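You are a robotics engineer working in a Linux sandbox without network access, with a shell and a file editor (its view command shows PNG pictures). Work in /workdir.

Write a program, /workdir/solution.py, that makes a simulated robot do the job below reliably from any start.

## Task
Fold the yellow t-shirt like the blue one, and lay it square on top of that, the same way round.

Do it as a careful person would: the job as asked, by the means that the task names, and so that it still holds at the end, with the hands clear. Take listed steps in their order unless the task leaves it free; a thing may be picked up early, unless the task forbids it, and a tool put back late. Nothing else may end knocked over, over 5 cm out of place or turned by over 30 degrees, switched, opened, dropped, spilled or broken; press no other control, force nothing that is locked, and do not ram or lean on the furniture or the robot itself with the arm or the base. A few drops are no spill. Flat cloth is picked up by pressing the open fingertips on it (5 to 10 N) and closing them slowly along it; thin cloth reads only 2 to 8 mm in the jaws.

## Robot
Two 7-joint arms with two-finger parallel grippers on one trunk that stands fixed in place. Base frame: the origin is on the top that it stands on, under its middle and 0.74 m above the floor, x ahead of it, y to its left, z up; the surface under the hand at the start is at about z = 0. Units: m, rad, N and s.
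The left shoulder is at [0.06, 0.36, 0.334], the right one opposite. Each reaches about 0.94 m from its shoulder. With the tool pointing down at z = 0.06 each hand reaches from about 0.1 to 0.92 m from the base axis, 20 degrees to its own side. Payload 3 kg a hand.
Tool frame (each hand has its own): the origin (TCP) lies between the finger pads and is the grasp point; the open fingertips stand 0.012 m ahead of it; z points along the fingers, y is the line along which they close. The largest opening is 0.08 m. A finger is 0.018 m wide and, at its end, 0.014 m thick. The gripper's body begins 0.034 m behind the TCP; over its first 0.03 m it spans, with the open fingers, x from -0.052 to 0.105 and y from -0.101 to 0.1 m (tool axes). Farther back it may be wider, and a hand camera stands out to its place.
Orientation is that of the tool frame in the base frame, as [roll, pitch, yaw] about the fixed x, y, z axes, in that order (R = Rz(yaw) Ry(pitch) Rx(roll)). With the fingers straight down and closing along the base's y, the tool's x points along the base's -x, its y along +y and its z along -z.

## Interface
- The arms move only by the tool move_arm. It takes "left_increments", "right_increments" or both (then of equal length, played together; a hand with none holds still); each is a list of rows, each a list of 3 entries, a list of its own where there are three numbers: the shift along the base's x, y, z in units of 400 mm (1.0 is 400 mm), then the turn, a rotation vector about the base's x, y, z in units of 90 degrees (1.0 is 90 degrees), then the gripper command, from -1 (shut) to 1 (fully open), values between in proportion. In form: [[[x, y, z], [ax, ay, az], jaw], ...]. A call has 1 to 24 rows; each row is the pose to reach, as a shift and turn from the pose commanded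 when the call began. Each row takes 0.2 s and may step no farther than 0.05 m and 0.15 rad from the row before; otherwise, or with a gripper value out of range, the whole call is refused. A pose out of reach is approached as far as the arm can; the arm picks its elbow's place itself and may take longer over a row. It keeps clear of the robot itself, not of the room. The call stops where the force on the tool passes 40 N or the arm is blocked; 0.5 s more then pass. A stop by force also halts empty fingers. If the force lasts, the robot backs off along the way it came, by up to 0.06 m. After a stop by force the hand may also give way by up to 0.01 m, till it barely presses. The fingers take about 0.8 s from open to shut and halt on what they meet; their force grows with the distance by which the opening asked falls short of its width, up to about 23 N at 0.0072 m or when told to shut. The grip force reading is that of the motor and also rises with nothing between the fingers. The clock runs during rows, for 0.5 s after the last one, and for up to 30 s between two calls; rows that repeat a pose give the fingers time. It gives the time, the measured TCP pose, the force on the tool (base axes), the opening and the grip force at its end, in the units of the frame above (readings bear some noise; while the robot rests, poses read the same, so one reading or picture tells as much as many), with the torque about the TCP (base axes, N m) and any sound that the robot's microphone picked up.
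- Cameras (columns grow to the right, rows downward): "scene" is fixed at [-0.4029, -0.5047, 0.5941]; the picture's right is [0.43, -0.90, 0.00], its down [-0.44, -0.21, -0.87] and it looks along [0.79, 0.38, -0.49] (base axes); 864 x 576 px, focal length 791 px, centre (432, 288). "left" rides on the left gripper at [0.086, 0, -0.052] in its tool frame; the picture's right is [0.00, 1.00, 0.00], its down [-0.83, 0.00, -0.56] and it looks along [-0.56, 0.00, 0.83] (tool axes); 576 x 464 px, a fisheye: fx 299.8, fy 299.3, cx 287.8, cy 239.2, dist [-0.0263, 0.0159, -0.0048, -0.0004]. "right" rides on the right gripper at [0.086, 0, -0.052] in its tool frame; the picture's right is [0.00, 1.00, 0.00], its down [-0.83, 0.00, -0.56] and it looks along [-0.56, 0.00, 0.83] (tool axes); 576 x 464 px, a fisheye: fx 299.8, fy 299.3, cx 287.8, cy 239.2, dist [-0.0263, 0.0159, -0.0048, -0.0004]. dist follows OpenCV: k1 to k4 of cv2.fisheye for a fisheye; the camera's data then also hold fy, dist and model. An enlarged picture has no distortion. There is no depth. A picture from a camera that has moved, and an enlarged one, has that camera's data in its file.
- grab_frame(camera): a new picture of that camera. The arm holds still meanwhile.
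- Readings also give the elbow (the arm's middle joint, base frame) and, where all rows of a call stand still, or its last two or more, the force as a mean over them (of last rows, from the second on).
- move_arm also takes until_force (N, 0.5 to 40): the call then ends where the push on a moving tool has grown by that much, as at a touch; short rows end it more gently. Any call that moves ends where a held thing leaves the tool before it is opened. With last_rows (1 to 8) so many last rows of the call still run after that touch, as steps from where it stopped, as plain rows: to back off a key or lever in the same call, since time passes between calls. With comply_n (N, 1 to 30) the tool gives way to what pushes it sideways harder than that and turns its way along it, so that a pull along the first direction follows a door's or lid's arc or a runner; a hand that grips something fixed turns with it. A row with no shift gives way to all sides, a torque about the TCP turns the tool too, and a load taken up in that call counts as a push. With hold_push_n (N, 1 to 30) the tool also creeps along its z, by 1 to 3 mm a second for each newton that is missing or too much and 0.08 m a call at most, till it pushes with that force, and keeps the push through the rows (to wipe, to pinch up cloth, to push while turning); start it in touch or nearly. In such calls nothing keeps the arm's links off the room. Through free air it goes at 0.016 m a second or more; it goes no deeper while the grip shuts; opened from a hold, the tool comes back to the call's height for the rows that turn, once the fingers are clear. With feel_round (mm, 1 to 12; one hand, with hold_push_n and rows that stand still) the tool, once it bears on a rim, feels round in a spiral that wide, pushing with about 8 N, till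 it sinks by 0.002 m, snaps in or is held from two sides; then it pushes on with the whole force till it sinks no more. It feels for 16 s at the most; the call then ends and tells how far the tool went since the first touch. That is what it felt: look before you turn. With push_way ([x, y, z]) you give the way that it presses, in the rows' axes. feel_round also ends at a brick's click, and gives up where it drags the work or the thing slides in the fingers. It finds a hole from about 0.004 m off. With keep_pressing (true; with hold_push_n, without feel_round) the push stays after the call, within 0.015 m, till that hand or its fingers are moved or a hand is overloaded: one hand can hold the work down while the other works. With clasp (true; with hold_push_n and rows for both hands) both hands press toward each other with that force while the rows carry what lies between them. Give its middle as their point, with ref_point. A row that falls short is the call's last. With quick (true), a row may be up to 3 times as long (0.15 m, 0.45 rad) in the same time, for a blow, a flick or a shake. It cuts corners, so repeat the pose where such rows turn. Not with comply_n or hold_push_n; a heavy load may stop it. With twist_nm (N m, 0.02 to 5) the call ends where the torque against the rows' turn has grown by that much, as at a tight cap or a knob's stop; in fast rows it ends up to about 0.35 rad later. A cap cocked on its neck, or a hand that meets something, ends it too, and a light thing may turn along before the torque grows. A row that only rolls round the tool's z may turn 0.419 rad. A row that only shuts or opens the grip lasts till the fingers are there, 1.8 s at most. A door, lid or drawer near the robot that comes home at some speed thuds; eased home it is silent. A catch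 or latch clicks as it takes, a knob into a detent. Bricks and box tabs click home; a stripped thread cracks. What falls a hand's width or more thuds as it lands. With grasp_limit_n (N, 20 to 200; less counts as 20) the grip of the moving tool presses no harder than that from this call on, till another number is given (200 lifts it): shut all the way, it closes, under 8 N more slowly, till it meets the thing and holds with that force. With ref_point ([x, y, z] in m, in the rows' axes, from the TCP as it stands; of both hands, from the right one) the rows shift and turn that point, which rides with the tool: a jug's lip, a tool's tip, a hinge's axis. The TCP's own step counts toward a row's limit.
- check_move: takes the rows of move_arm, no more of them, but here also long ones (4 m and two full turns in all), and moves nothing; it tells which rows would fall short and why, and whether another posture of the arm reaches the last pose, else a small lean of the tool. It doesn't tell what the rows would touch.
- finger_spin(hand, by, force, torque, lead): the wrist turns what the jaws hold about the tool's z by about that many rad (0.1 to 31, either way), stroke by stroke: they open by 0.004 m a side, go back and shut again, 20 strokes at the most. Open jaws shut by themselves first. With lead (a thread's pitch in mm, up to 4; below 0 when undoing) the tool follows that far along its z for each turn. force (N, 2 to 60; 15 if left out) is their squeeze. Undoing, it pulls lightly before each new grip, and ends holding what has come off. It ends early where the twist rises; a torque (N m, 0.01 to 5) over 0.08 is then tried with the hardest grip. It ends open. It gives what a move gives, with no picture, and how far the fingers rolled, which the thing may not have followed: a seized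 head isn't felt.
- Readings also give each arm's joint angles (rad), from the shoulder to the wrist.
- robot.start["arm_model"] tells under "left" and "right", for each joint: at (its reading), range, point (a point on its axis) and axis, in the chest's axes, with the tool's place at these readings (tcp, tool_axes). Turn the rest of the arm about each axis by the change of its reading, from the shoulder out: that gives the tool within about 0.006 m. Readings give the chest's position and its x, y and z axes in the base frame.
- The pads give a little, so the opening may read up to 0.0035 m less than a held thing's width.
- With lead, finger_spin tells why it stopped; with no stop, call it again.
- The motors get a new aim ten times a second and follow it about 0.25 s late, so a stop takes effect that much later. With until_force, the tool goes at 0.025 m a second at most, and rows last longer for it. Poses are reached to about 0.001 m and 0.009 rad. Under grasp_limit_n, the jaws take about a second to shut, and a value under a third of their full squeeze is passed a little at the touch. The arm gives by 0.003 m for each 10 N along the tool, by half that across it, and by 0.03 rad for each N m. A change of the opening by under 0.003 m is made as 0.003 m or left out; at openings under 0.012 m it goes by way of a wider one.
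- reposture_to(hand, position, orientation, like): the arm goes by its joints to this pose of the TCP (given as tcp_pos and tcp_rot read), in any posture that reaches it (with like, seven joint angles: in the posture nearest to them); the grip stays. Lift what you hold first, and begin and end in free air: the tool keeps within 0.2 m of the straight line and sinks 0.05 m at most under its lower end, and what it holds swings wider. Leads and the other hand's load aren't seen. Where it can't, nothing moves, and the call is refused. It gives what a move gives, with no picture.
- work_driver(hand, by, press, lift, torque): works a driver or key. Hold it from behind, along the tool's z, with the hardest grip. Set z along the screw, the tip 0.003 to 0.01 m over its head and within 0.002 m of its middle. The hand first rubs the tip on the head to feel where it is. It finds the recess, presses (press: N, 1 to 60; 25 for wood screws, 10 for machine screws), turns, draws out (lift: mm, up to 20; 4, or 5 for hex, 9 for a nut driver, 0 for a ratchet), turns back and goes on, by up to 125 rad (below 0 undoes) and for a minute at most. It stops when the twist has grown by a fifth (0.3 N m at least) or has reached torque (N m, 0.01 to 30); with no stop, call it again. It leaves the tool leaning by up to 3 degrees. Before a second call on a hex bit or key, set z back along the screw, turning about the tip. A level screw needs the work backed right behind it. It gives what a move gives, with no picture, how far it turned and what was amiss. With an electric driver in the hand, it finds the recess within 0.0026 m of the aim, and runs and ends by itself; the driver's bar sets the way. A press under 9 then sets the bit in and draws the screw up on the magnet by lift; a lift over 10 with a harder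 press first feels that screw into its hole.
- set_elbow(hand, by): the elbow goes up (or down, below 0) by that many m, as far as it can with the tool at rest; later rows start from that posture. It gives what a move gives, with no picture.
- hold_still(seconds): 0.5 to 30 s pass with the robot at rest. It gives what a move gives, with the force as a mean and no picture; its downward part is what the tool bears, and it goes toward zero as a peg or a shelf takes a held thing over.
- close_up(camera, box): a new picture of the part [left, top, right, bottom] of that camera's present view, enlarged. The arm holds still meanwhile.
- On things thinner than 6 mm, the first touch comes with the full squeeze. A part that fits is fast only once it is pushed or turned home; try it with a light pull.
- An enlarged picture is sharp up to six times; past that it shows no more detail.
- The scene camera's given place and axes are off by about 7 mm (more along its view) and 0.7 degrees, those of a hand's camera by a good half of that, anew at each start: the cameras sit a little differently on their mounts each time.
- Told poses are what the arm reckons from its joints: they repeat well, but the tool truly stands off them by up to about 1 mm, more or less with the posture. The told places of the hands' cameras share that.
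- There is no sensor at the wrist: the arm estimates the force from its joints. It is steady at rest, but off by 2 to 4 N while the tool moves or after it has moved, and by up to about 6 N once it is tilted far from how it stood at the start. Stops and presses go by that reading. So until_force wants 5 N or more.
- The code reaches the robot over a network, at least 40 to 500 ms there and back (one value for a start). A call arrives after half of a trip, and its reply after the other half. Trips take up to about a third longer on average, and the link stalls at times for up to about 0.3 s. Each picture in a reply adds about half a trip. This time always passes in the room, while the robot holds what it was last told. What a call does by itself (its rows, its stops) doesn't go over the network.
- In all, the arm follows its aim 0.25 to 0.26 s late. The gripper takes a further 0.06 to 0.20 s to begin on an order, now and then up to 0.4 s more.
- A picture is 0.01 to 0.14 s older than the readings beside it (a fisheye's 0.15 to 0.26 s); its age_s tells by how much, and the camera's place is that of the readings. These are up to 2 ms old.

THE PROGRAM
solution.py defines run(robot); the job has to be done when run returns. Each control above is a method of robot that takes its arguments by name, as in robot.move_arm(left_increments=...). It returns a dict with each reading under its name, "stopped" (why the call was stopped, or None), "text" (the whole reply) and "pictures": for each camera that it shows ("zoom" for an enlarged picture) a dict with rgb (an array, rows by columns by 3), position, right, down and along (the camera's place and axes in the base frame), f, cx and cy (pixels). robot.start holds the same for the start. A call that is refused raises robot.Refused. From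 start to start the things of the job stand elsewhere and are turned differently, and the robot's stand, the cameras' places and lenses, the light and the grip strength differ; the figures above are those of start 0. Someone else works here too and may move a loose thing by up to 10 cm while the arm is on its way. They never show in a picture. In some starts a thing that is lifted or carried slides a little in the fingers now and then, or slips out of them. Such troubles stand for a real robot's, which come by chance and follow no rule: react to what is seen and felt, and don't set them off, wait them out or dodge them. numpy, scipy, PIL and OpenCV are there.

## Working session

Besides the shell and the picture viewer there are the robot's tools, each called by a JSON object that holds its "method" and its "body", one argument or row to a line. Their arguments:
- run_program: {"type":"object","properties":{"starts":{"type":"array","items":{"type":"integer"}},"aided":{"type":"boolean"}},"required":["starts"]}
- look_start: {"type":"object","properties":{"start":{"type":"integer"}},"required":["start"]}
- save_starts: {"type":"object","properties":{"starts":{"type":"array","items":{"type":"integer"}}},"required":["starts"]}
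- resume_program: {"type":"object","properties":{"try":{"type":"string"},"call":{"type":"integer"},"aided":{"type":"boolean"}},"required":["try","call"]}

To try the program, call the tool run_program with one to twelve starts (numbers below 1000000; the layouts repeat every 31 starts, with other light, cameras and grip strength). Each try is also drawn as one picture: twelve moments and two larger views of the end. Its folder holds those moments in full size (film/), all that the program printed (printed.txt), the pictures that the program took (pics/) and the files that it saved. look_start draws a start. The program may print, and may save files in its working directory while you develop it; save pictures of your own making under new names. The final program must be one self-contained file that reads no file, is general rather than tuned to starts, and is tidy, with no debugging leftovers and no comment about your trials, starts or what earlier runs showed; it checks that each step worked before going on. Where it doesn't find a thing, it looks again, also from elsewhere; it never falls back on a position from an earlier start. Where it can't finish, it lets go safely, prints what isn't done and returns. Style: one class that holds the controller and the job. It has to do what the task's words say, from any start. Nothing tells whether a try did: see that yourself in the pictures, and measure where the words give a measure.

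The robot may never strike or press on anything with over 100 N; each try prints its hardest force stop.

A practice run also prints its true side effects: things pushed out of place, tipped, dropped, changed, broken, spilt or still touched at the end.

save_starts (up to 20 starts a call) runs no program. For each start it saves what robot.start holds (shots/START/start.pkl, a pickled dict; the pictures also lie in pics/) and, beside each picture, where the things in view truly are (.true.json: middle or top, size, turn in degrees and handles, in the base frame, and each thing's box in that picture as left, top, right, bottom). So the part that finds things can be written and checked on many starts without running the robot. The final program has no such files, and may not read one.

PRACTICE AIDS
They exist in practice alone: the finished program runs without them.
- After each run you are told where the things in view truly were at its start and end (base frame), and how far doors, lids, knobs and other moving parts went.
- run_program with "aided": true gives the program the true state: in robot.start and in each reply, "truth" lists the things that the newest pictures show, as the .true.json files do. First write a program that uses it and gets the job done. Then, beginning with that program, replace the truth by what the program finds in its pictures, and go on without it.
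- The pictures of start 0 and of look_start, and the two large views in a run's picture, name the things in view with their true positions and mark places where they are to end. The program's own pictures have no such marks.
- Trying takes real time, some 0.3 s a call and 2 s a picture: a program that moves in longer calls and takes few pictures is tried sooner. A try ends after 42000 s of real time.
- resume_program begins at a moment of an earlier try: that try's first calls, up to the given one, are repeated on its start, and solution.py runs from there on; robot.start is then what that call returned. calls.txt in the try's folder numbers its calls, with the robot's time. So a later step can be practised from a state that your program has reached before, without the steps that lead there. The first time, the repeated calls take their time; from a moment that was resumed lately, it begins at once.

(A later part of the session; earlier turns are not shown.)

```bash
cd /workdir && for r in 037_start62 037_start72 034_start44; do grep -B3 "met the table" runs/$r/log.txt | cut -c1-250; done; echo; for r in 037_start62 037_start63 034_start90; do grep -B5 -A2 "does not hang" runs/$r/log.txt | sed 's/q=\[[^]]*\]//g; s/F\[[^]]*\]//g' | cut -c1-300; done; grep -B6 "slipped" runs/037_start63/log.txt | sed 's/q=\[[^]]*\]//g; s/F\[[^]]*\]//g' | cut -c1-300; grep overhang runs/037*/log.txt
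```

```text
  10.6    13 plan cost=0.065 worst=0.0
  20.2    68 press z=[19.8] push=[7.4] gave=[4.]
  23.2   123 STOP stopped in row 5 (left hand): the held thing left the tool; the commanded pose is now the measured one
  23.2   123 state TROUBLE shake_out a hand met the table too hard l:[ 0.338 -0.18   0.021 -0.445 -0.002  0.002] F[-1.6, -1.6, 2.9] w=0.011 q=[0.8, 0.7, 0.3, 2.0, -0.3, 0.5, 0.9] r:[ 0.359 -0.141  0.519  0.004  0.346 -0.   ] F[0.4, 0.7, -0.6] w=0.080
 413.5  3151 plan cost=0.032 worst=0.0
 420.0  3212 press z=[17.7] push=[8.8] gave=[3.9]
 422.4  3242 STOP stopped in row 4 (left hand): the held thing left the tool; the commanded pose is now the measured one
 422.4  3242 state TROUBLE shake_out a hand met the table too hard l:[ 0.41  -0.177  0.018 -1.51  -0.002  0.006] F[-0.2, -2.5, 2.3] w=0.0117 q=[0.4, 0.9, 0.6, 1.8, -0.8, 0.7, -0.0] r:[ 0.41  -0.36   0.31   1.935  0.003  0.004] F[-0.8, 1.5, 0.8] w=0.0
  14.9    35 press z=[19.8] push=[9.8] gave=[4.]
  15.9    45 press z=[20.2] push=[7.6] gave=[2.9]
  19.8    98 STOP stopped in row 5 (right hand): the held thing left the tool; the commanded pose is now the measured one
  19.8    98 state TROUBLE shake_out a hand met the table too hard l:[ 0.36   0.059  0.52  -0.004  0.354  0.004] F[2.6, 2.1, 0.7] w=0.0799 q=[0.2, -0.2, 0.4, 1.8, 0.3, 1.9, 0.6] r:[ 0.3    0.036  0.021 -0.313  0.003  0.011] F[1.3, -0.1, 3.8] w=0.0122

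 391.6  3106 plan cost=0.7 worst=0.002
 400.9  3151 press z=[64.5] push=[4.5] gave=[0.7]
 404.2  3227 pinched l:[ 0.379  0.306  0.52  -0.011  0.353 -0.002]  w=0.0781  r:[ 0.233 -0.594  0.064 -1.798  0.206  0.006]  w=0.0077 
 404.2  3228 plan cost=2.358 worst=0.006
 411.8  3369 <left> cross 0.001 [[0.39, -0.021, 0.232], [0.424, -0.033, 0.247], [0.342, -0.047, 0.51], [0.421, -0.023, 0.507]] neck [0.392, -0.005, 0.452] open 0.1 top 0.555 rect [[0.313, -0.03], [0.316, -0.081], [0.467, -0.081], [0.455, -0.005]] 
 411.8  3369 state TROUBLE shake_out the shirt does not hang from the hand l:[ 0.4    0.251  0.34  -1.517  0.297 -0.271]  w=0.0781  r:[ 0.38  -0.05   0.55   0.005  0.038  0.02 ]  w=0.007 
 411.8  3369 plan cost=0.056 worst=0.0
 416.5  3461 plan cost=0.052 worst=0.0
 339.2  3386 plan cost=0.048 worst=0.0
 347.4  3443 press z=[18.1] push=[6.9] gave=[2.3]
 355.3  3572 pinched l:[0.38  0.34  0.52  0.014 0.371 0.011]  w=0.0801  r:[ 0.44  -0.122  0.017  0.51  -0.005 -0.   ]  w=0.0066 
 355.3  3572 plan cost=0.36 worst=0.0
 360.4  3651 <left> cross -0.004 [[0.41, -0.148, 0.352], [0.37, -0.194, 0.471], [0.318, -0.08, 0.284], [0.39, -0.154, 0.443]] neck [0.365, -0.109, 0.529] open 0.11 top 0.562 rect [[0.417, -0.191], [0.369, -0.063], [0.293, -0.108], [0.32, -0.203]] 
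 360.4  3651 state TROUBLE shake_out the shirt does not hang from the hand l:[ 0.4    0.18   0.34  -1.447  0.18   0.053]  w=0.0801  r:[ 0.379 -0.12   0.548  0.51   0.002 -0.003]  w=0.0063 
 360.4  3651 plan cost=0.044 worst=0.0
 369.3  3771 plan cost=0.088 worst=0.001
 441.9  2721 plan cost=0.499 worst=0.002
 449.1  2745 press z=[65.] push=[3.7] gave=[1.2]
 452.3  2788 pinched l:[ 0.38   0.308  0.52  -0.002  0.351  0.002]  w=0.078  r:[ 0.287 -0.541  0.065 -1.053  0.187 -0.007]  w=0.008 
 452.3  2789 plan cost=1.105 worst=0.004
 457.5  2861 <left> cross 0.003 [[0.338, -0.043, 0.242], [0.371, -0.064, 0.218], [0.378, -0.049, 0.53], [0.432, -0.054, 0.538]] neck [0.442, -0.024, 0.475] open 0.11 top 0.557 rect [[0.319, -0.075], [0.483, -0.067], [0.5, -0.021], [0.316, -0.003]] 
 457.5  2861 state TROUBLE shake_out the shirt does not hang from the hand l:[ 0.401  0.25   0.34  -1.508  0.271 -0.201]  w=0.078  r:[ 0.379 -0.05   0.549 -0.002  0.014  0.007]  w=0.0073 
 457.5  2861 plan cost=0.048 worst=0.0
 466.5  2968 enough
 309.7  3177 press z=[15.] push=[3.3] gave=[1.2]
 310.7  3187 press z=[14.9] push=[4.] gave=[2.491]
 314.3  3221 pinched l:[ 0.341 -0.221  0.015 -1.243 -0.003  0.001]  w=0.0046  r:[ 0.41  -0.439  0.226  0.922  0.002  0.002]  w=0.0042 
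 314.3  3221 plan cost=0.04 worst=0.0
 321.8  3281 STOP stopped in row 4 (left hand): the held thing left the tool; the commanded pose is now the measured one
 321.8  3281 state l:[ 0.419  0.087  0.367 -1.243 -0.002  0.004]  w=0.0  r:[ 0.419 -0.397  0.37   0.922  0.002  0.002]  w=0.0042  span=0.483
 321.8  3281 state TROUBLE open_out the shirt slipped from the fingers l:[ 0.419  0.087  0.367 -1.243 -0.002  0.004]  w=0.0  r:[ 0.419 -0.397  0.37   0.922  0.002  0.002]  w=0.0042 
runs/037_start137/log.txt: 290.3  2996 overhang over=0.035
runs/037_start51/log.txt:  97.3  1017 overhang over=0.037
runs/037_start51/log.txt: 688.0  5567 overhang over=0.152
runs/037_start57/log.txt: 161.0  1866 overhang over=0.033
runs/037_start62/log.txt: 126.0  1280 overhang over=-0.005
runs/037_start62/log.txt: 535.8  4489 overhang over=0.14
runs/037_start65/log.txt: 109.2  1192 overhang over=0.082
runs/037_start69/log.txt: 315.8  3156 overhang over=0.099
runs/037_start71/log.txt: 194.3  2006 overhang over=0.052
runs/037_start78/log.txt: 363.1  3434 overhang over=0.035
runs/037_start84/log.txt: 167.9  1726 overhang over=0.035
runs/037_start89/log.txt: 190.6  1864 overhang over=0.057
```

```bash
cd /workdir && wc -l src/* && cat src/00_head.py src/10_arm.py
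```

```text
  129 src/00_head.py
  207 src/10_arm.py
  111 src/20_sight.py
  138 src/25_shirt.py
  276 src/30_cloth.py
  502 src/40_job.py
 1363 total
"""Shake out a crumpled t-shirt, fold it like the blue one and lay it on that pile."""
from collections import namedtuple
from itertools import product

import cv2
import numpy as np
from scipy import ndimage
from scipy.optimize import least_squares
from scipy.spatial.transform import Rotation

HANDS = ("left", "right")
SIDE = {"left": 1.0, "right": -1.0}
OTHER = {"left": "right", "right": "left"}

# The right arm with all joints at zero, from its shoulder; the left one is its mirror image.
SHOULDER = np.array([0.06, -0.36, 0.334])
JOINT_POINTS = np.array([[0, 0, 0], [0, 0, 0], [0, 0, 0.316], [0.0825, 0, 0.316], [0, 0, 0.7], [0, 0, 0.7],
                         [-0.088, 0, 0.907]])
JOINT_LOW = np.array([-2.7, -1.6, -2.0, 0.75, -2.7, -0.4, -3.5])
JOINT_HIGH = np.array([2.7, 1.6, 2.0, 2.93, 2.7, 3.0, 1.95])
# Balls that cover an arm: the joint that carries each, its offset from that joint's point, its radius.
BALLS = np.array([
    [0, 0, 0, -0.27, 0.09], [0, 0, 0, -0.13, 0.065], [0, 0, 0.065, 0, 0.065], [0, 0, -0.065, 0, 0.065],
    [1, 0, 0, 0.11, 0.075], [1, 0, 0, 0.21, 0.062], [2, 0.0825, 0.06, 0, 0.062], [2, 0.0825, -0.06, 0, 0.062],
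    [3, -0.0825, 0, 0.09, 0.062], [4, 0, 0, -0.2, 0.068], [4, 0, 0, -0.1, 0.085], [4, 0, 0.075, -0.01, 0.052],
    [4, 0, -0.075, -0.01, 0.052], [5, 0, 0, 0, 0.055], [5, -0.088, 0, -0.015, 0.055], [6, 0, 0, -0.135, 0.06],
    [6, 0, 0.068, -0.067, 0.04], [6, 0, -0.068, -0.067, 0.04], [6, -0.012, 0, -0.06, 0.042],
    [6, 0.086, 0, -0.056, 0.033], [6, 0, 0, -0.012, 0.024]])
TRUNK_BALLS, WRIST_BALLS, HAND_BALLS = slice(0, 5), slice(11, None), slice(16, 20)
MAST = np.array([-0.04, 0.0])
TIP = 0.012
FINGERS_DOWN = np.diag([-1.0, 1.0, -1.0])

# How dearly a hand's yaw, tilt and roll may depart from those asked.
LOOSE, HOLDING, PINCHING, AIMING = (0.1, 0.4, 0.4), (1.5, 1.0, 1.0), (2.0, 2.6, 60.0), (2.0, 10.0, 10.0)

# The grid of all top views, and the heights of the floor and of the pile's top.
CELL = 0.002
MAP = np.stack(np.meshgrid(np.arange(0.0, 0.72, CELL), np.arange(-1.0, 1.0, CELL), indexing="ij"), 2)
FLOOR, PILE_TOP = -0.74, 0.04

# The flat shirt, as depth below the collar's tips and distance from the middle line.
LENGTH = 0.425
COLLAR = np.array([[0.014, 0.06], [0.0, 0.051], [0.012, 0.0], [0.0, -0.051], [0.014, -0.06]])
SHOULDER_SEAM, ARMPIT = np.array([0.043, 0.135]), np.array([0.183, 0.15])
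SLEEVE_EDGES = np.array([[0.015, 0.042], [0.072, 0.1]])
CREASE_GRIP, SHOULDER_GRIP, SLEEVE_GRIP = np.array([[0.05, 0.094], [0.061, 0.125], [0.088, 0.178]])
NECKLINE = ((0.062, 0.045), (0.079, 0.059))

# The jaws read more than this when a pinch has caught the shirt's front and back, and a folded side too.
BOTH_LAYERS, WITH_FLAP = 0.0026, 0.0055
# The folded shirt's width between its creases.
WIDTH = 0.164
# The way over which a folded shirt that is drawn by a corner swings in behind it, but for a third.
TRAILER = 0.18

# A folded shirt, with the heading of its collar end; a flat one, with the axes of its depth and side as rows of frame.
Box = namedtuple("Box", "middle heading length width")
Lie = namedtuple("Lie", "collar frame shape corners error")
# Where cloth is laid: the middle of the hands that lay it, the heading in which it trails, and how awkward that is.
Spot = namedtuple("Spot", "middle heading cost")
# A pinch: where, the line along which the jaws close, their gap, the height under the cloth, whether the finger at
# the back of that line keeps its place, the roll that sets the other finger lower, and the least that it must catch.
Grip = namedtuple("Grip", "place out gap level anchored roll least", defaults=(0.0, True, 0.0, 0.0008))


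def unit(v):
    v = np.asarray(v, float)
    return v / (np.linalg.norm(v) + 1e-12)


def heading(v):
    return float(np.arctan2(v[1], v[0]))


def along(angle):
    return np.array([np.cos(angle), np.sin(angle)])


def left_of(v):
    return v[..., ::-1] * [-1, 1]


def axes_of(angle):
    """The matrix that turns level vectors by that angle."""
    return np.column_stack([along(angle), along(angle + np.pi / 2)])


def wrap(angle):
    return (angle + np.pi) % (2 * np.pi) - np.pi


def tool_axes(angles):
    """The tool's axes for yaw, tilt (about the closing line) and roll; all zero is fingers down, camera behind."""
    angles = np.asarray(angles, float)
    turns = Rotation.from_euler("ZYX", angles.reshape(-1, 3)).as_matrix()
    return (turns @ FINGERS_DOWN).reshape(angles.shape + (3,))


class Trouble(Exception):
    """A step did not go as meant; it is tried again from a fresh look."""


class Mess(Trouble):
    """The shirt is not in the shape that a step needs; it has to be shaken out anew."""


class NoWay(Trouble):
    """A planned move is not safe, and nothing has moved."""


class ShirtFolder:
    """The controller of both arms and the job. A pose is x, y, z, yaw, tilt, roll and the jaws' opening."""

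    def __init__(self, robot):
        self.robot = robot
        self.state = robot.start
        self.pose = {}
        self.opening = {h: 0.08 for h in HANDS}
        self.walls = np.array([-0.21, 0.62, -0.56, 0.56])
        self.room = np.ones(MAP.shape[:2])
        self.table = self.pile = self.shirt_at = self.collar = None
        self.face_up = 0.0
        self.failures = 0
        self.chance = np.random.default_rng(0)
        self.read(robot.start)

    def trace(self, *words, **things):
        pass

    # ------------------------------------------------------------------ moving

    def read(self, reply):
        """Take over a reply's readings, with each yaw counted as the wrist has wound it."""
        self.state = reply
        for h in HANDS:
            place, joints = np.array(reply[h + "_tcp_pos"], float), reply[h + "_joint angles"]
            axes = Rotation.from_euler("xyz", reply[h + "_tcp_rot"]).as_matrix()
            angles = Rotation.from_matrix(axes @ FINGERS_DOWN).as_euler("ZYX")
            wound = heading(place[:2] - self.shoulder(h)) + SIDE[h] * joints[6]
            angles[0] = wound + wrap(angles[0] - wound)
            self.pose[h] = np.r_[place, angles, self.opening[h]]
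        return reply

    @staticmethod
    def shoulder(hand):
        return SHOULDER[:2] * [1, -SIDE[hand]]

    def send(self, rows, **options):
        """One call of move_arm through the poses rows[hand]."""
        for h, poses in rows.items():
            shifts = (poses[:, :3] - self.pose[h][:3]) / 0.4
            turns = Rotation.from_matrix(tool_axes(poses[:, 3:6]) @ tool_axes(self.pose[h][3:6]).T).as_rotvec()
            jaws = np.clip(poses[:, 6] / 0.04 - 1, -1, 1)
            options[h + "_increments"] = [[s.tolist(), (t / (np.pi / 2)).tolist(), float(j)]
                                          for s, t, j in zip(shifts, turns, jaws)]
            self.opening[h] = float(poses[-1, 6])
        return self.read(self.robot.move_arm(**options))

    def follow(self, route, step=0.045):
        """Move through the poses route[hand], both hands in step, passing by one that they cannot quite reach."""
        chains = {h: np.vstack([self.pose[h], poses]) for h, poses in route.items()}
        legs = np.abs(np.diff(np.stack(list(chains.values())), axis=1))
        counts = np.maximum(np.linalg.norm(legs[..., :3], axis=2) / step, legs[..., 3:6].sum(2) / 0.14).max(0)
        rows = {h: self.spread(chain, np.ceil(counts + 1e-6).astype(int)) for h, chain in chains.items()}
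        total = len(next(iter(rows.values())))
        for part in np.array_split(np.arange(total), -(-total // 24)):
            reply = self.send({h: poses[part] for h, poses in rows.items()})
            if reply["stopped"]:
                raise Trouble(reply["stopped"])
            if any(np.linalg.norm(self.pose[h][:3] - rows[h][part[-1], :3]) > 0.02 for h in rows):
                self.trace("short", [line for line in reply["text"].splitlines() if "reach" in line])
                gaps = np.max([np.linalg.norm(chains[h][1:, :3] - self.pose[h][:3], axis=1) for h in rows], 0)
                passed = np.argmin(gaps) + 1
                if gaps.min() > 0.06 or passed == len(gaps):
                    raise Trouble("a hand fell short of its way")
                return self.follow({h: poses[passed:] for h, poses in route.items()}, step)

    @staticmethod
    def spread(chain, counts):
        """The poses along a chain (second last axis) with counts[i] steps on leg i."""
        legs = np.repeat(np.arange(len(counts)), counts)
        share = np.concatenate([np.arange(1, n + 1) / n for n in counts])[:, None]
        return chain[..., legs, :] * (1 - share) + chain[..., legs + 1, :] * share

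    # ---------------------------------------------------------------- planning

    @staticmethod
    def links(joints):
        """Each joint's point and axes for a batch of right-arm postures; the last point is the TCP."""
        x, y, z = (np.tile(axis, (len(joints), 1)) for axis in np.eye(3))
        point, points, frames = np.tile(SHOULDER, (len(joints), 1)), [], []
        for i, (dx, _, dz) in enumerate(np.diff(JOINT_POINTS, axis=0, prepend=0)):
            point = point + dx * x + dz * z
            c, s = np.cos(joints[:, i:i + 1]), np.sin(joints[:, i:i + 1])
            if i % 2:
                x, z = c * x - s * z, s * x + c * z
            else:
                x, y = c * x + s * y, c * y - s * x
            points.append(point)
            frames.append(np.stack([x, y, z], 2))
        return np.stack(points, 1), np.stack(frames, 1)

    def foresee(self, hand, poses):
        """The joints, the balls and the tool's lag as the arm follows each of a batch of ways by least motion."""
        flip = -SIDE[hand]
        places, axes = poses[..., :3] * [1, flip, 1], tool_axes(poses[..., 3:6] * [flip, 1, flip])
        joints = np.tile(self.state[hand + "_joint angles"], (len(poses), 1))
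        points, frames = self.links(joints)
        carrier, way = BALLS[:, 0].astype(int), []
        for i in range(poses.shape[1]):
            hinges = frames[:, np.arange(7), :, [2, 1, 2, 1, 2, 1, 2]].swapaxes(0, 1)
            slope = np.concatenate([np.cross(hinges, points[:, 6:] - points), hinges], 2)
            turn = axes[:, i] @ frames[:, 6].swapaxes(1, 2)
            twist = (turn - turn.swapaxes(1, 2))[:, [2, 0, 1], [1, 2, 0]] / 2
            miss = np.concatenate([places[:, i] - points[:, 6], twist], 1)[..., None]
            joints = joints + (slope @ np.linalg.solve(slope.swapaxes(1, 2) @ slope + 2e-4 * np.eye(6), miss))[..., 0]
            points, frames = self.links(joints)
            balls = points[:, carrier] + (frames[:, carrier] * BALLS[:, None, 1:4]).sum(3)
            way.append((joints, balls * [1, flip, 1], np.linalg.norm(places[:, i] - points[:, 6], axis=1)))
        return [np.stack(part, 1) for part in zip(*way)]

    def faults(self, ways):
        """How far, in metres, each step of a batch of ways comes within the margins of each kind of danger."""
        def gaps(a, b, radii_a, radii_b):
            squares = (a * a).sum(3)[..., None] + (b * b).sum(3)[..., None, :] - 2 * a @ b.swapaxes(2, 3)
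            return (np.sqrt(np.abs(squares)) - radii_b).min(3) - radii_a

        radii, found, bodies = BALLS[:, 4], [], []
        for h in HANDS:
            if h not in ways:
                bodies.append(self.foresee(h, self.pose[h][None, None])[1])
                continue
            joints, balls, lag = self.foresee(h, ways[h])
            x, y, z = np.moveaxis(balls, 3, 0)
            ground = np.maximum(0, PILE_TOP - self.room_at(balls[..., :2]))
            ground += 0.025 * (self.room_at(ways[h][..., None, :2]) == 0)
            room = np.minimum.reduce([x - self.walls[0], self.walls[1] - x, y - self.walls[2], self.walls[3] - y])
            found += [0.15 * np.maximum(JOINT_LOW - joints, joints - JOINT_HIGH), lag[..., None] - 0.006,
                      2 * (radii + 0.006 - room)[..., 4:], radii + 0.055 - np.hypot(x - MAST[0], y - MAST[1]),
                      radii + 0.075 - np.linalg.norm(balls - [0, 0, 0.06], axis=3),
                      np.maximum(radii + 0.008 - z, radii + ground - z)[..., HAND_BALLS],
                      0.025 - gaps(balls[:, :, WRIST_BALLS], balls[:, :, TRUNK_BALLS], radii[WRIST_BALLS],
                                   radii[TRUNK_BALLS])]
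            bodies.append(balls)
        found.append(1.5 * (0.025 - gaps(*bodies, radii, radii)))
        return np.stack([np.linalg.norm(np.maximum(f, 0), axis=2) for f in found], 2)

    def leanings(self, route, weights):
        """First guesses at the hands' turns: none, wrists drawn back into easy reach, and wrists leaning apart too."""
        guesses = np.zeros((3,) + weights.shape)
        for i, (h, poses) in enumerate(route.items()):
            arm = poses[:, :2] - self.shoulder(h)
            radius = np.linalg.norm(arm, axis=1, keepdims=True)
            span = np.hypot(radius - 0.088, poses[:, 2:3] - 0.127)
            gap = poses[:, :2] - route.get(OTHER[h], poses)[:, :2]
            reaching = arm / radius * (np.clip(span, 0.27, 0.68) - span) / 0.2
            parting = 2 * gap * (np.linalg.norm(gap, axis=1, keepdims=True) < 0.22)
            for guess, lean in zip(guesses[1:], (reaching, reaching + parting)):
                ahead = along(poses[:, 3]).T
                guess[i, :, 1] = 1.2 * (lean * ahead).sum(1)
                guess[i, :, 2] = -(lean * left_of(ahead)).sum(1) * (weights[i, :, 2] < 20)
        return guesses

    def ease(self, route, stiffness, rounds, scatter=False):
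        """Turn the hands of a route as little as keeps the arms clear; gives route, cost and worst fault."""
        hands = list(route)
        chains = np.stack([np.vstack([self.pose[h], route[h]]) for h in hands])
        legs = np.abs(np.diff(chains, axis=1))
        lengths = np.linalg.norm(legs[..., :3], axis=2)
        counts = np.ceil(np.maximum(lengths / 0.05, legs[..., 3:6].sum(2) / 0.25).max(0) + 1e-6).astype(int)
        weights = np.array([stiffness[h] for h in hands], float)
        steady = 0.08 / (lengths[:, 1:, None] + 0.02)
        present = self.faults({h: self.pose[h][None, None] for h in hands})

        def errors(turns):
            tried = np.repeat(chains[None], len(turns), 0)
            tried[:, :, 1:, 3:6] += turns
            faults = self.faults({h: self.spread(tried[:, i], counts) for i, h in enumerate(hands)})
            faults = np.maximum(faults - present * 0.7 ** np.arange(faults.shape[1])[:, None], 0)
            parts = (turns * weights, np.diff(turns, axis=2) * steady, 80 * faults)
            return np.concatenate([p.reshape(len(turns), -1) for p in parts], 1), faults.max((1, 2)), tried

        def best_of(options):
            found = errors(options)
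            best = np.argmin((found[0] ** 2).sum(1))
            return options[best], *(part[best] for part in found)

        def random_turns(count):
            knots = self.chance.normal(0, 0.35, (count, len(hands), 4, 3)) * self.chance.random((count, len(hands), 1, 1))
            return ndimage.zoom(knots, (1, 1, weights.shape[1] / 4, 1), order=1) * (weights < 20)

        guesses = self.leanings(route, weights)
        turns, error, worst, tried = best_of(np.repeat(guesses, 30, 0) + 1.5 * random_turns(90) if scatter else guesses)
        nudges = 0.02 * np.eye(turns.size).reshape((-1,) + turns.shape)
        stuck = False
        for _ in range(rounds):
            if worst < 0.001 and not turns.any() or stuck and worst < 0.008:
                break
            if stuck:
                moves = random_turns(120)
            else:
                slope = (errors(turns + nudges)[0] - error) / 0.02
                moves = np.array([np.linalg.solve(slope @ slope.T + damping * np.eye(turns.size), -slope @ error)
                                  for damping in (0.01, 0.3, 2, 10, 60, 400)])
            before = error @ error
            moves = np.clip(moves, -0.5, 0.5).reshape((-1,) + turns.shape)
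            turns, error, worst, tried = best_of(np.concatenate([turns[None], turns + moves]))
            stuck = error @ error > 0.98 * before or error @ error > 0.9 * before and worst > 0.02 and not stuck
        return {h: tried[i, 1:] for i, h in enumerate(hands)}, error @ error + 0.004 * counts.sum() + (worst / 0.006) ** 2, worst

    def plan(self, route, stiffness, detour, patience):
        """The cost and the best form of a route; with a detour to its start, the hands may be turned by half turns."""
        route = {h: np.array(poses, float) for h, poses in route.items()}
        choices = []
        for h, poses in route.items():
            arm = np.arctan2(*(poses[:, :2] - self.shoulder(h)).T[::-1])
            middle = np.mean(arm - poses[:, 3]) - 0.78 * SIDE[h]
            choices.append(sorted(np.pi * np.arange(-6, 7), key=lambda turn: abs(turn - middle))[:2] if detour else [0.0])
        variants = [{h: poses * [1, 1, 1, 1, np.cos(turn), np.cos(turn), 1] + turn * np.eye(7)[3]
                     for (h, poses), turn in zip(route.items(), choice)} for choice in product(*choices)]
        if detour:
            variants = [{h: np.vstack([self.between(h, self.pose[h], poses[0]), poses]) for h, poses in variant.items()}
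                        for variant in variants]
        if len(variants) > 2:
            variants.sort(key=lambda variant: self.ease(variant, stiffness, 3)[1])
        eased, totals = [], np.zeros(len(variants))
        for attempt in range(patience * len(variants)):
            i = attempt if attempt < len(variants) else self.chance.choice(np.argsort(totals)[:2 + attempt % 3])
            eased.append(self.ease(variants[i], stiffness, 18, scatter=attempt >= len(variants)))
            totals[i] = min(totals[i] or np.inf, eased[-1][1])
            best, cost, worst = min(eased, key=lambda found: found[1])
            if attempt >= detour and worst < 0.009 and (patience == 1 or cost < 9 + 0.3 * attempt):
                break
        self.trace("plan", cost=cost, worst=worst)
        return (cost if worst < 0.02 else np.inf), best
```

```bash
cd /workdir && cat src/30_cloth.py
```

```text
    # ------------------------------------------------------------ hands at work

    def at(self, hand, place, height, yaw=None, tilt=0.0, opening=None):
        """A pose for a hand; yaw and opening stay as they are unless given."""
        now = self.pose[hand]
        return np.array([*place[:2], height, now[3] if yaw is None else yaw, tilt, 0.0,
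                         now[6] if opening is None else opening])

    def go(self, route, stiffness, step=0.045):
        """Plan and follow a route whose poses have the same stiffness for both hands."""
        self.follow(self.clear([(route, stiffness)]), step)

    def clear(self, options, detour=False, easy=1.2, patience=1):
        """The planned form of the first easy one of some routes, or else of the easiest."""
        least, best = np.inf, None
        for route, stiffness in options:
            cost, eased = self.plan(route, {h: stiffness for h in route}, detour, patience)
            if cost < least:
                least, best = cost, eased
            if least < easy * len(route) ** 2:
                break
        if best is None:
            raise NoWay("no clear way for the arms")
        return best

    def reach(self, hand, place, least=0.33):
        """How awkward a place on the table is for a hand: 0 where it is neither too near nor too far."""
        radius = np.linalg.norm(np.asarray(place) - self.shoulder(hand), axis=-1)
        crowding = 0.24 - np.linalg.norm(np.asarray(place) - self.shoulder(OTHER[hand]), axis=-1)
        return np.maximum(0, np.maximum.reduce([least - radius, radius - 0.77, crowding]))

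    def between(self, hand, first, last):
        """A pose halfway between two, turned much like the lower one, that keeps away from the hand's shoulder."""
        pose = (first + last) / 2
        pose[3] += 0.35 * (last[3] - first[3]) * np.sign(first[2] - last[2])
        arm = pose[:2] - self.shoulder(hand)
        pose[:2] += unit(arm) * max(0, 0.4 - np.linalg.norm(arm))
        return pose

    def parking(self, places, levels):
        """Routes that raise the hands to look down at places: both at once, or either of them first."""
        route = {}
        for h, pose in self.pose.items():
            risen = np.r_[pose[:2], max(pose[2], min(pose[2] + 0.05, 0.14)), pose[3:]]
            end = self.at(h, places[h], levels[h], yaw=0.0, tilt=0.87 - levels[h], opening=0.08)
            if np.abs(end - pose).max() > 0.025:
                route[h] = [risen, self.between(h, risen, end), end]
        options = [(route, [HOLDING, LOOSE, AIMING])]
        if len(route) == 2:
            options += [({h: poses[:1] * 2 + poses[1:] if h == late else poses + poses[-1:] for h, poses in route.items()},
                         [HOLDING, LOOSE, LOOSE, AIMING]) for late in HANDS]
        return options

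    def park(self, over=None, height=0.52):
        """Raise both hands to look down, each at its half of the table or one of them at a place; gives that hand."""
        low, high = self.walls[2:] + [0.19, -0.19]
        places, near = {h: (0.38, np.clip(0.34 * SIDE[h], low, high)) for h in HANDS}, None
        if over is not None:
            near = HANDS[int(over[1] < np.clip(0, low + 0.42, high - 0.42))]
            places[near] = (np.clip(over[0] + 0.03, 0.36, 0.42), np.clip(over[1], low, high))
            places[OTHER[near]] = (0.38, np.clip(-SIDE[near] * max(0.34, 0.42 - SIDE[near] * over[1]), low, high))
        for attempt in range(3):
            options = self.parking(places, {h: height if h == near else 0.52 for h in HANDS})
            try:
                if options[0][0]:
                    self.follow(self.clear(options, patience=1 + 2 * attempt))
                break
            except NoWay:
                if attempt == 2:
                    raise
                self.free_arms()
        for h in HANDS:
            if abs(self.state[h + "_joint angles"][2]) > 0.5:
                self.straighten(h, self.pose[h])
        return near

    def free_arms(self):
        """Bring each hand by itself, turned as it may, to open air in front of its shoulder."""
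        for h in sorted(HANDS, key=lambda h: -self.pose[h][2]):
            ends = [self.at(h, (x, y * SIDE[h]), z) for x, y, z in product((0.38, 0.3), (0.22, 0.32), (0.4, 0.25))]
            try:
                self.follow(self.clear([({h: [self.at(h, self.pose[h], max(self.pose[h][2], 0.12)), end]}, [LOOSE] * 2)
                                        for end in ends]))
                self.straighten(h, self.pose[h])
            except NoWay:
                pass

    def straighten(self, hand, pose):
        """Go to a pose by the joints, with the elbow upright."""
        turn = heading(pose[:2] - self.shoulder(hand)) * -SIDE[hand]
        orientation = Rotation.from_matrix(tool_axes(pose[3:6])).as_euler("xyz")
        try:
            self.read(self.robot.reposture_to(hand=hand, position=pose[:3].tolist(), orientation=orientation.tolist(),
                                              like=[turn, -0.4, 0, 2.0, 0, 2.0, turn]))
        except self.robot.Refused:
            pass

    def approach(self, options, **effort):
        """The route for the best of some options, each the hands' grips and ways onward (x, y, z, turn, roll)."""
        routes = []
        for grips, ways in options:
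            route = {}
            for h, grip in grips.items():
                yaw = heading(grip.out) + np.pi / 2
                route[h] = [np.array([*grip.place, height, yaw, 0.0, grip.roll, grip.gap])
                            for height in (max(grip.level, PILE_TOP) + 0.05, grip.level + TIP + 0.004)]
                route[h] += [np.array([*row[:3], yaw + row[3], 0.0, sum(row[4:]), 0.0]) for row in ways.get(h, ())]
            routes.append((route, [LOOSE, HOLDING, PINCHING] + [HOLDING] * (len(route[h]) - 2)))
        try:
            return self.clear(routes, True, **effort)
        except NoWay:
            if any(self.holds(h) for h in HANDS):
                raise
            self.park()
            return self.clear(routes, True, **effort)

    def press(self, route, push=6.0):
        """Go down an approach, and lower the open fingertips till they bear on the cloth or skim the bare table.

        The force reading wavers on a hard top, so a push is also judged by how far the arm gives under it."""
        self.follow({h: poses[:2] for h, poses in route.items()})
        idle = {h: self.state[h + "_ft_force"][2] for h in route}
        shares = np.linspace(0, 1, 7)[1:, None]
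        goals = {h: poses[2] + [0, 0, 0.002, 0, 0, 0, 0] for h, poses in route.items()}
        lowest = {h: 0.0015 + np.abs(tool_axes(goal[3:6])[2]) @ [0.009, goal[6] / 2 + 0.01, TIP] for h, goal in goals.items()}
        gives = {h: 0.0008 * np.linalg.norm(goal[:2] - self.shoulder(h)) for h, goal in goals.items()}
        touched = self.send({h: self.pose[h] + shares * (goals[h] - self.pose[h]) for h in route}, until_force=8)["stopped"]
        if max(self.pose[h][2] - goals[h][2] for h in route) > 0.016:
            raise Trouble("something stands under a hand")
        aims = {h: (self.pose if touched else goals)[h][2] for h in route}
        drops = {h: 0.001 if touched else 0.0042 for h in route}
        for _ in range(8):
            drops = {h: min(drop, self.pose[h][2] - lowest[h]) for h, drop in drops.items()}
            aims = {h: aim - drops.get(h, 0) for h, aim in aims.items()}
            if self.send({h: self.pose[h] - np.outer([0.6, 1.0], drop * np.eye(7)[2]) for h, drop in drops.items()})["stopped"]:
                raise Trouble("a hand met the table too hard")
            pushes = {h: max(self.state[h + "_ft_force"][2] - idle[h], (self.pose[h][2] - aims[h]) / gives[h]) for h in route}
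            self.trace("press", z=np.array([self.pose[h][2] for h in route]) * 1000, push=np.array([self.state[h + "_ft_force"][2] - idle[h] for h in route]), gave=np.array([self.pose[h][2] - aims[h] for h in route]) * 1000)
            drops = {h: np.clip((push - now) * gives[h], -0.0015, 0.003) for h, now in pushes.items()
                     if now > 1.7 * push or now < 0.7 * push and self.pose[h][2] > lowest[h] + 0.0002}
            if not drops:
                return

    def either_hand(self, grip, way):
        """The options for one hand's work, the hand that reaches better first."""
        places = np.vstack([grip.place, way[:, :2]])
        hands = sorted(HANDS, key=lambda h: self.reach(h, places).max() + self.reach(h, grip.place, 0.42) - 0.02 * SIDE[h] * places[:, 1].mean())
        return [({h: grip}, {h: way}) for h in hands]

    def take(self, *options, **effort):
        """Pinch the cloth as in the best of the options; gives the poses of the ways onward."""
        route = self.approach(options, **effort)
        grips = next(grips for grips, _ in options if grips.keys() == route.keys()
                     and all(np.allclose(grips[h].place, route[h][1, :2]) for h in grips))
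        self.press(route)
        rows, steps = {}, int(max(grip.gap for grip in grips.values()) / 0.009)
        for h, grip in grips.items():
            rows[h] = np.tile(self.pose[h], (steps + 2, 1))
            rows[h][:, 6] = np.r_[np.linspace(grip.gap, 0.0125, steps + 1)[1:], 0, 0]
            shares = np.minimum(1 - rows[h][:, 6] / grip.gap, 0.85)
            rows[h][:, :2] -= np.outer(shares * (grip.gap / 2 if grip.anchored else 0.003), grip.out)
        if self.send(rows)["stopped"]:
            raise Trouble("a hand met the table too hard")
        self.trace("pinched")
        if not all(self.holds(h, grip.least) for h, grip in grips.items()):
            self.put({h: self.pose[h] + np.outer([0, 0.03], [*(grip.anchored * grip.out), 1, 0, 0, 0, 0])
                      for h, grip in grips.items()})
            raise Trouble("a pinch caught too little")
        return {h: poses[3:] for h, poses in route.items()}

    def holds(self, hand, least=0.0008):
        return self.opening[hand] == 0 and least < self.state[hand + "_width"] < 0.025

    def release(self, hands, opening=0.04):
        self.send({h: np.r_[self.pose[h][:6], opening][None] for h in hands})

    @staticmethod
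    def and_off(way, sweep=0.04):
        """A way with one more row, that far on and 3 cm up, for the hand to leave by."""
        way = np.vstack([way, way[-1]])
        way[-1, :3] += [*(sweep * unit(way[-2, :2] - way[-4, :2])), 0.03]
        return way

    def put(self, route, step=0.025):
        """Follow a route, and open the jaws on its last leg, so that the pinched edge falls forward."""
        self.follow({h: poses[:-1] for h, poses in route.items()}, step)
        shares = np.tile([0, 0, 0.1, 0.45, 0.8, 1.0], (7, 1)).T
        shares[:, 2] **= 3
        rows = {h: self.pose[h] + shares * np.clip(poses[-1] - poses[-2], -0.15, 0.15) for h, poses in route.items()}
        self.send({h: np.column_stack([poses[:, :6], np.full(len(poses), 0.025)]) for h, poses in rows.items()})

    def let_go(self):
        """Bring whatever hangs from the hands down to the table, and open them."""
        high = sorted((h for h in HANDS if self.holds(h) and self.pose[h][2] > 0.1), key=lambda h: abs(self.pose[h][1]))
        for h in HANDS:
            if self.opening[h] < 0.02 and h not in high[:1]:
                self.release([h])
        for h in high[:1]:
            spot = self.free_spot()
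            try:
                self.go({h: [self.at(h, spot, max(self.pose[h][2], 0.3)), self.at(h, spot - [0.04, 0], 0.08)]}, [LOOSE] * 2)
            except Trouble:
                pass
            self.shirt_at = self.pose[h][:2]
            self.release([h])

    def free_spot(self):
        """A free place on the table that both hands reach well."""
        spots = np.column_stack([np.full(41, 0.38), np.linspace(-0.2, 0.2, 41)])
        middle = np.clip(0, *(self.walls[2:] + [0.55, -0.55]))
        return spots[np.argmax(np.minimum(self.room_at(spots), 0.15) - 0.2 * np.abs(spots[:, 1] - middle))]

    def stretch(self, limit):
        """Draw the hands apart, to a limit or till the cloth is taut; gives their distance without the stretch."""
        hand = min(HANDS, key=lambda h: abs(self.pose[h][1]))
        apart = self.pose[hand][:3] - self.pose[OTHER[hand]][:3]
        way = np.r_[limit * unit(apart) - apart, 0, 0, 0, 0]
        self.send({hand: self.pose[hand] + np.outer(np.linspace(0, 1, 7)[1:], way)}, until_force=5)
        self.trace("state", span=np.linalg.norm(self.pose["left"][:3] - self.pose["right"][:3]))
        if not all(self.holds(h) for h in HANDS):
            raise Mess("the shirt slipped from the fingers")
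        return 0.93 * np.linalg.norm(self.pose["left"][:3] - self.pose["right"][:3])

    @staticmethod
    def placed(middles, angles, point):
        """A point, given as ahead and to the left, of each of many things that lie at those places and headings."""
        ahead = along(angles).T
        return middles + point[0] * ahead + point[1] * left_of(ahead)

    def find_spot(self, span, trail, cloth, wanted):
        """Where to lay cloth held by two hands: their middle and the heading in which it trails away from them.

        cloth lists its points as distance outward and to the left, and how far each may lie past the table's edge;
        both hands should reach the point wanted."""
        x, y, angle = (g.ravel() for g in np.meshgrid(np.arange(0.15, 0.4, 0.01), np.arange(-0.6, 0.6, 0.01),
                                                      np.arange(-0.3, 0.31, 0.05)))
        middles = np.column_stack([x, y])
        cost = 0.04 * angle ** 2 + 0.01 * np.abs(y) - 0.1 * np.minimum(x, 0.3)
        cost += 0.4 * sum(self.reach(h, self.placed(middles, angle, wanted)) for h in HANDS)
        far, right, left = self.table
        for *point, overhang in cloth:
            points = self.placed(middles, angle, point)
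            cost += np.maximum(0, 0.035 - self.room_at(points))
            cost += np.maximum(0, points[:, 0] - min(far + overhang, self.walls[1] - 0.05))
        for h in HANDS:
            end, start = (self.placed(middles, angle, (outward, SIDE[h] * span / 2)) for outward in (0.02, trail))
            near, wide = (np.linalg.norm(points - self.shoulder(h), axis=1) for points in (end, start))
            cost += 0.3 * self.reach(h, end) + np.maximum(0, 0.25 - near) + 0.5 * np.maximum(0, wide - 0.74)
            cost += np.maximum(0, start[:, 0] - self.walls[1] + 0.06)
            cost += 2 * np.maximum(0, np.maximum(end[:, 1] - left, right - end[:, 1]) + 0.09)
        best = np.argmin(cost)
        self.trace("spot", x=x[best], y=y[best], angle=angle[best], cost=cost[best])
        return Spot(middles[best], angle[best], cost[best])

    def laying(self, spot, span, depth, turn):
        """The hands' way, as rows of x, y, z, turn, that hangs cloth free and trails it onto the table at a spot."""
        way = {}
        for h in HANDS:
            end = spot.middle + axes_of(spot.heading) @ [0, SIDE[h] * span / 2]
            first = min(depth + 0.04, (self.walls[1] - 0.06 - end[0]) / np.cos(spot.heading))
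            stations = [(first - 0.02, depth + 0.07), (first, depth + 0.015), (0.85 * first, 0.8 * depth), (0.05, 0.04),
                        (0.02, 0.022)]
            way[h] = [(*(end + outward * along(spot.heading)), height, turn) for outward, height in stations]
        return way

    def lay(self, spot, span, depth):
        """Lay down what the two hands hold, and let go."""
        turn = wrap(spot.heading + np.pi / 2 - heading(self.pose["left"][:2] - self.pose["right"][:2]))
        way = self.laying(spot, span, depth, turn)
        route = {h: [self.at(h, row, row[2], self.pose[h][3] + row[3]) for row in way[h]] for h in HANDS}
        route = self.clear([(route, [stiffness] * 5) for stiffness in (HOLDING, LOOSE)])
        self.follow({h: poses[:1] for h, poses in route.items()}, 0.04)
        self.trace("hanging")
        self.follow({h: poses[1:] for h, poses in route.items()}, 0.03)
        self.release(route)
```

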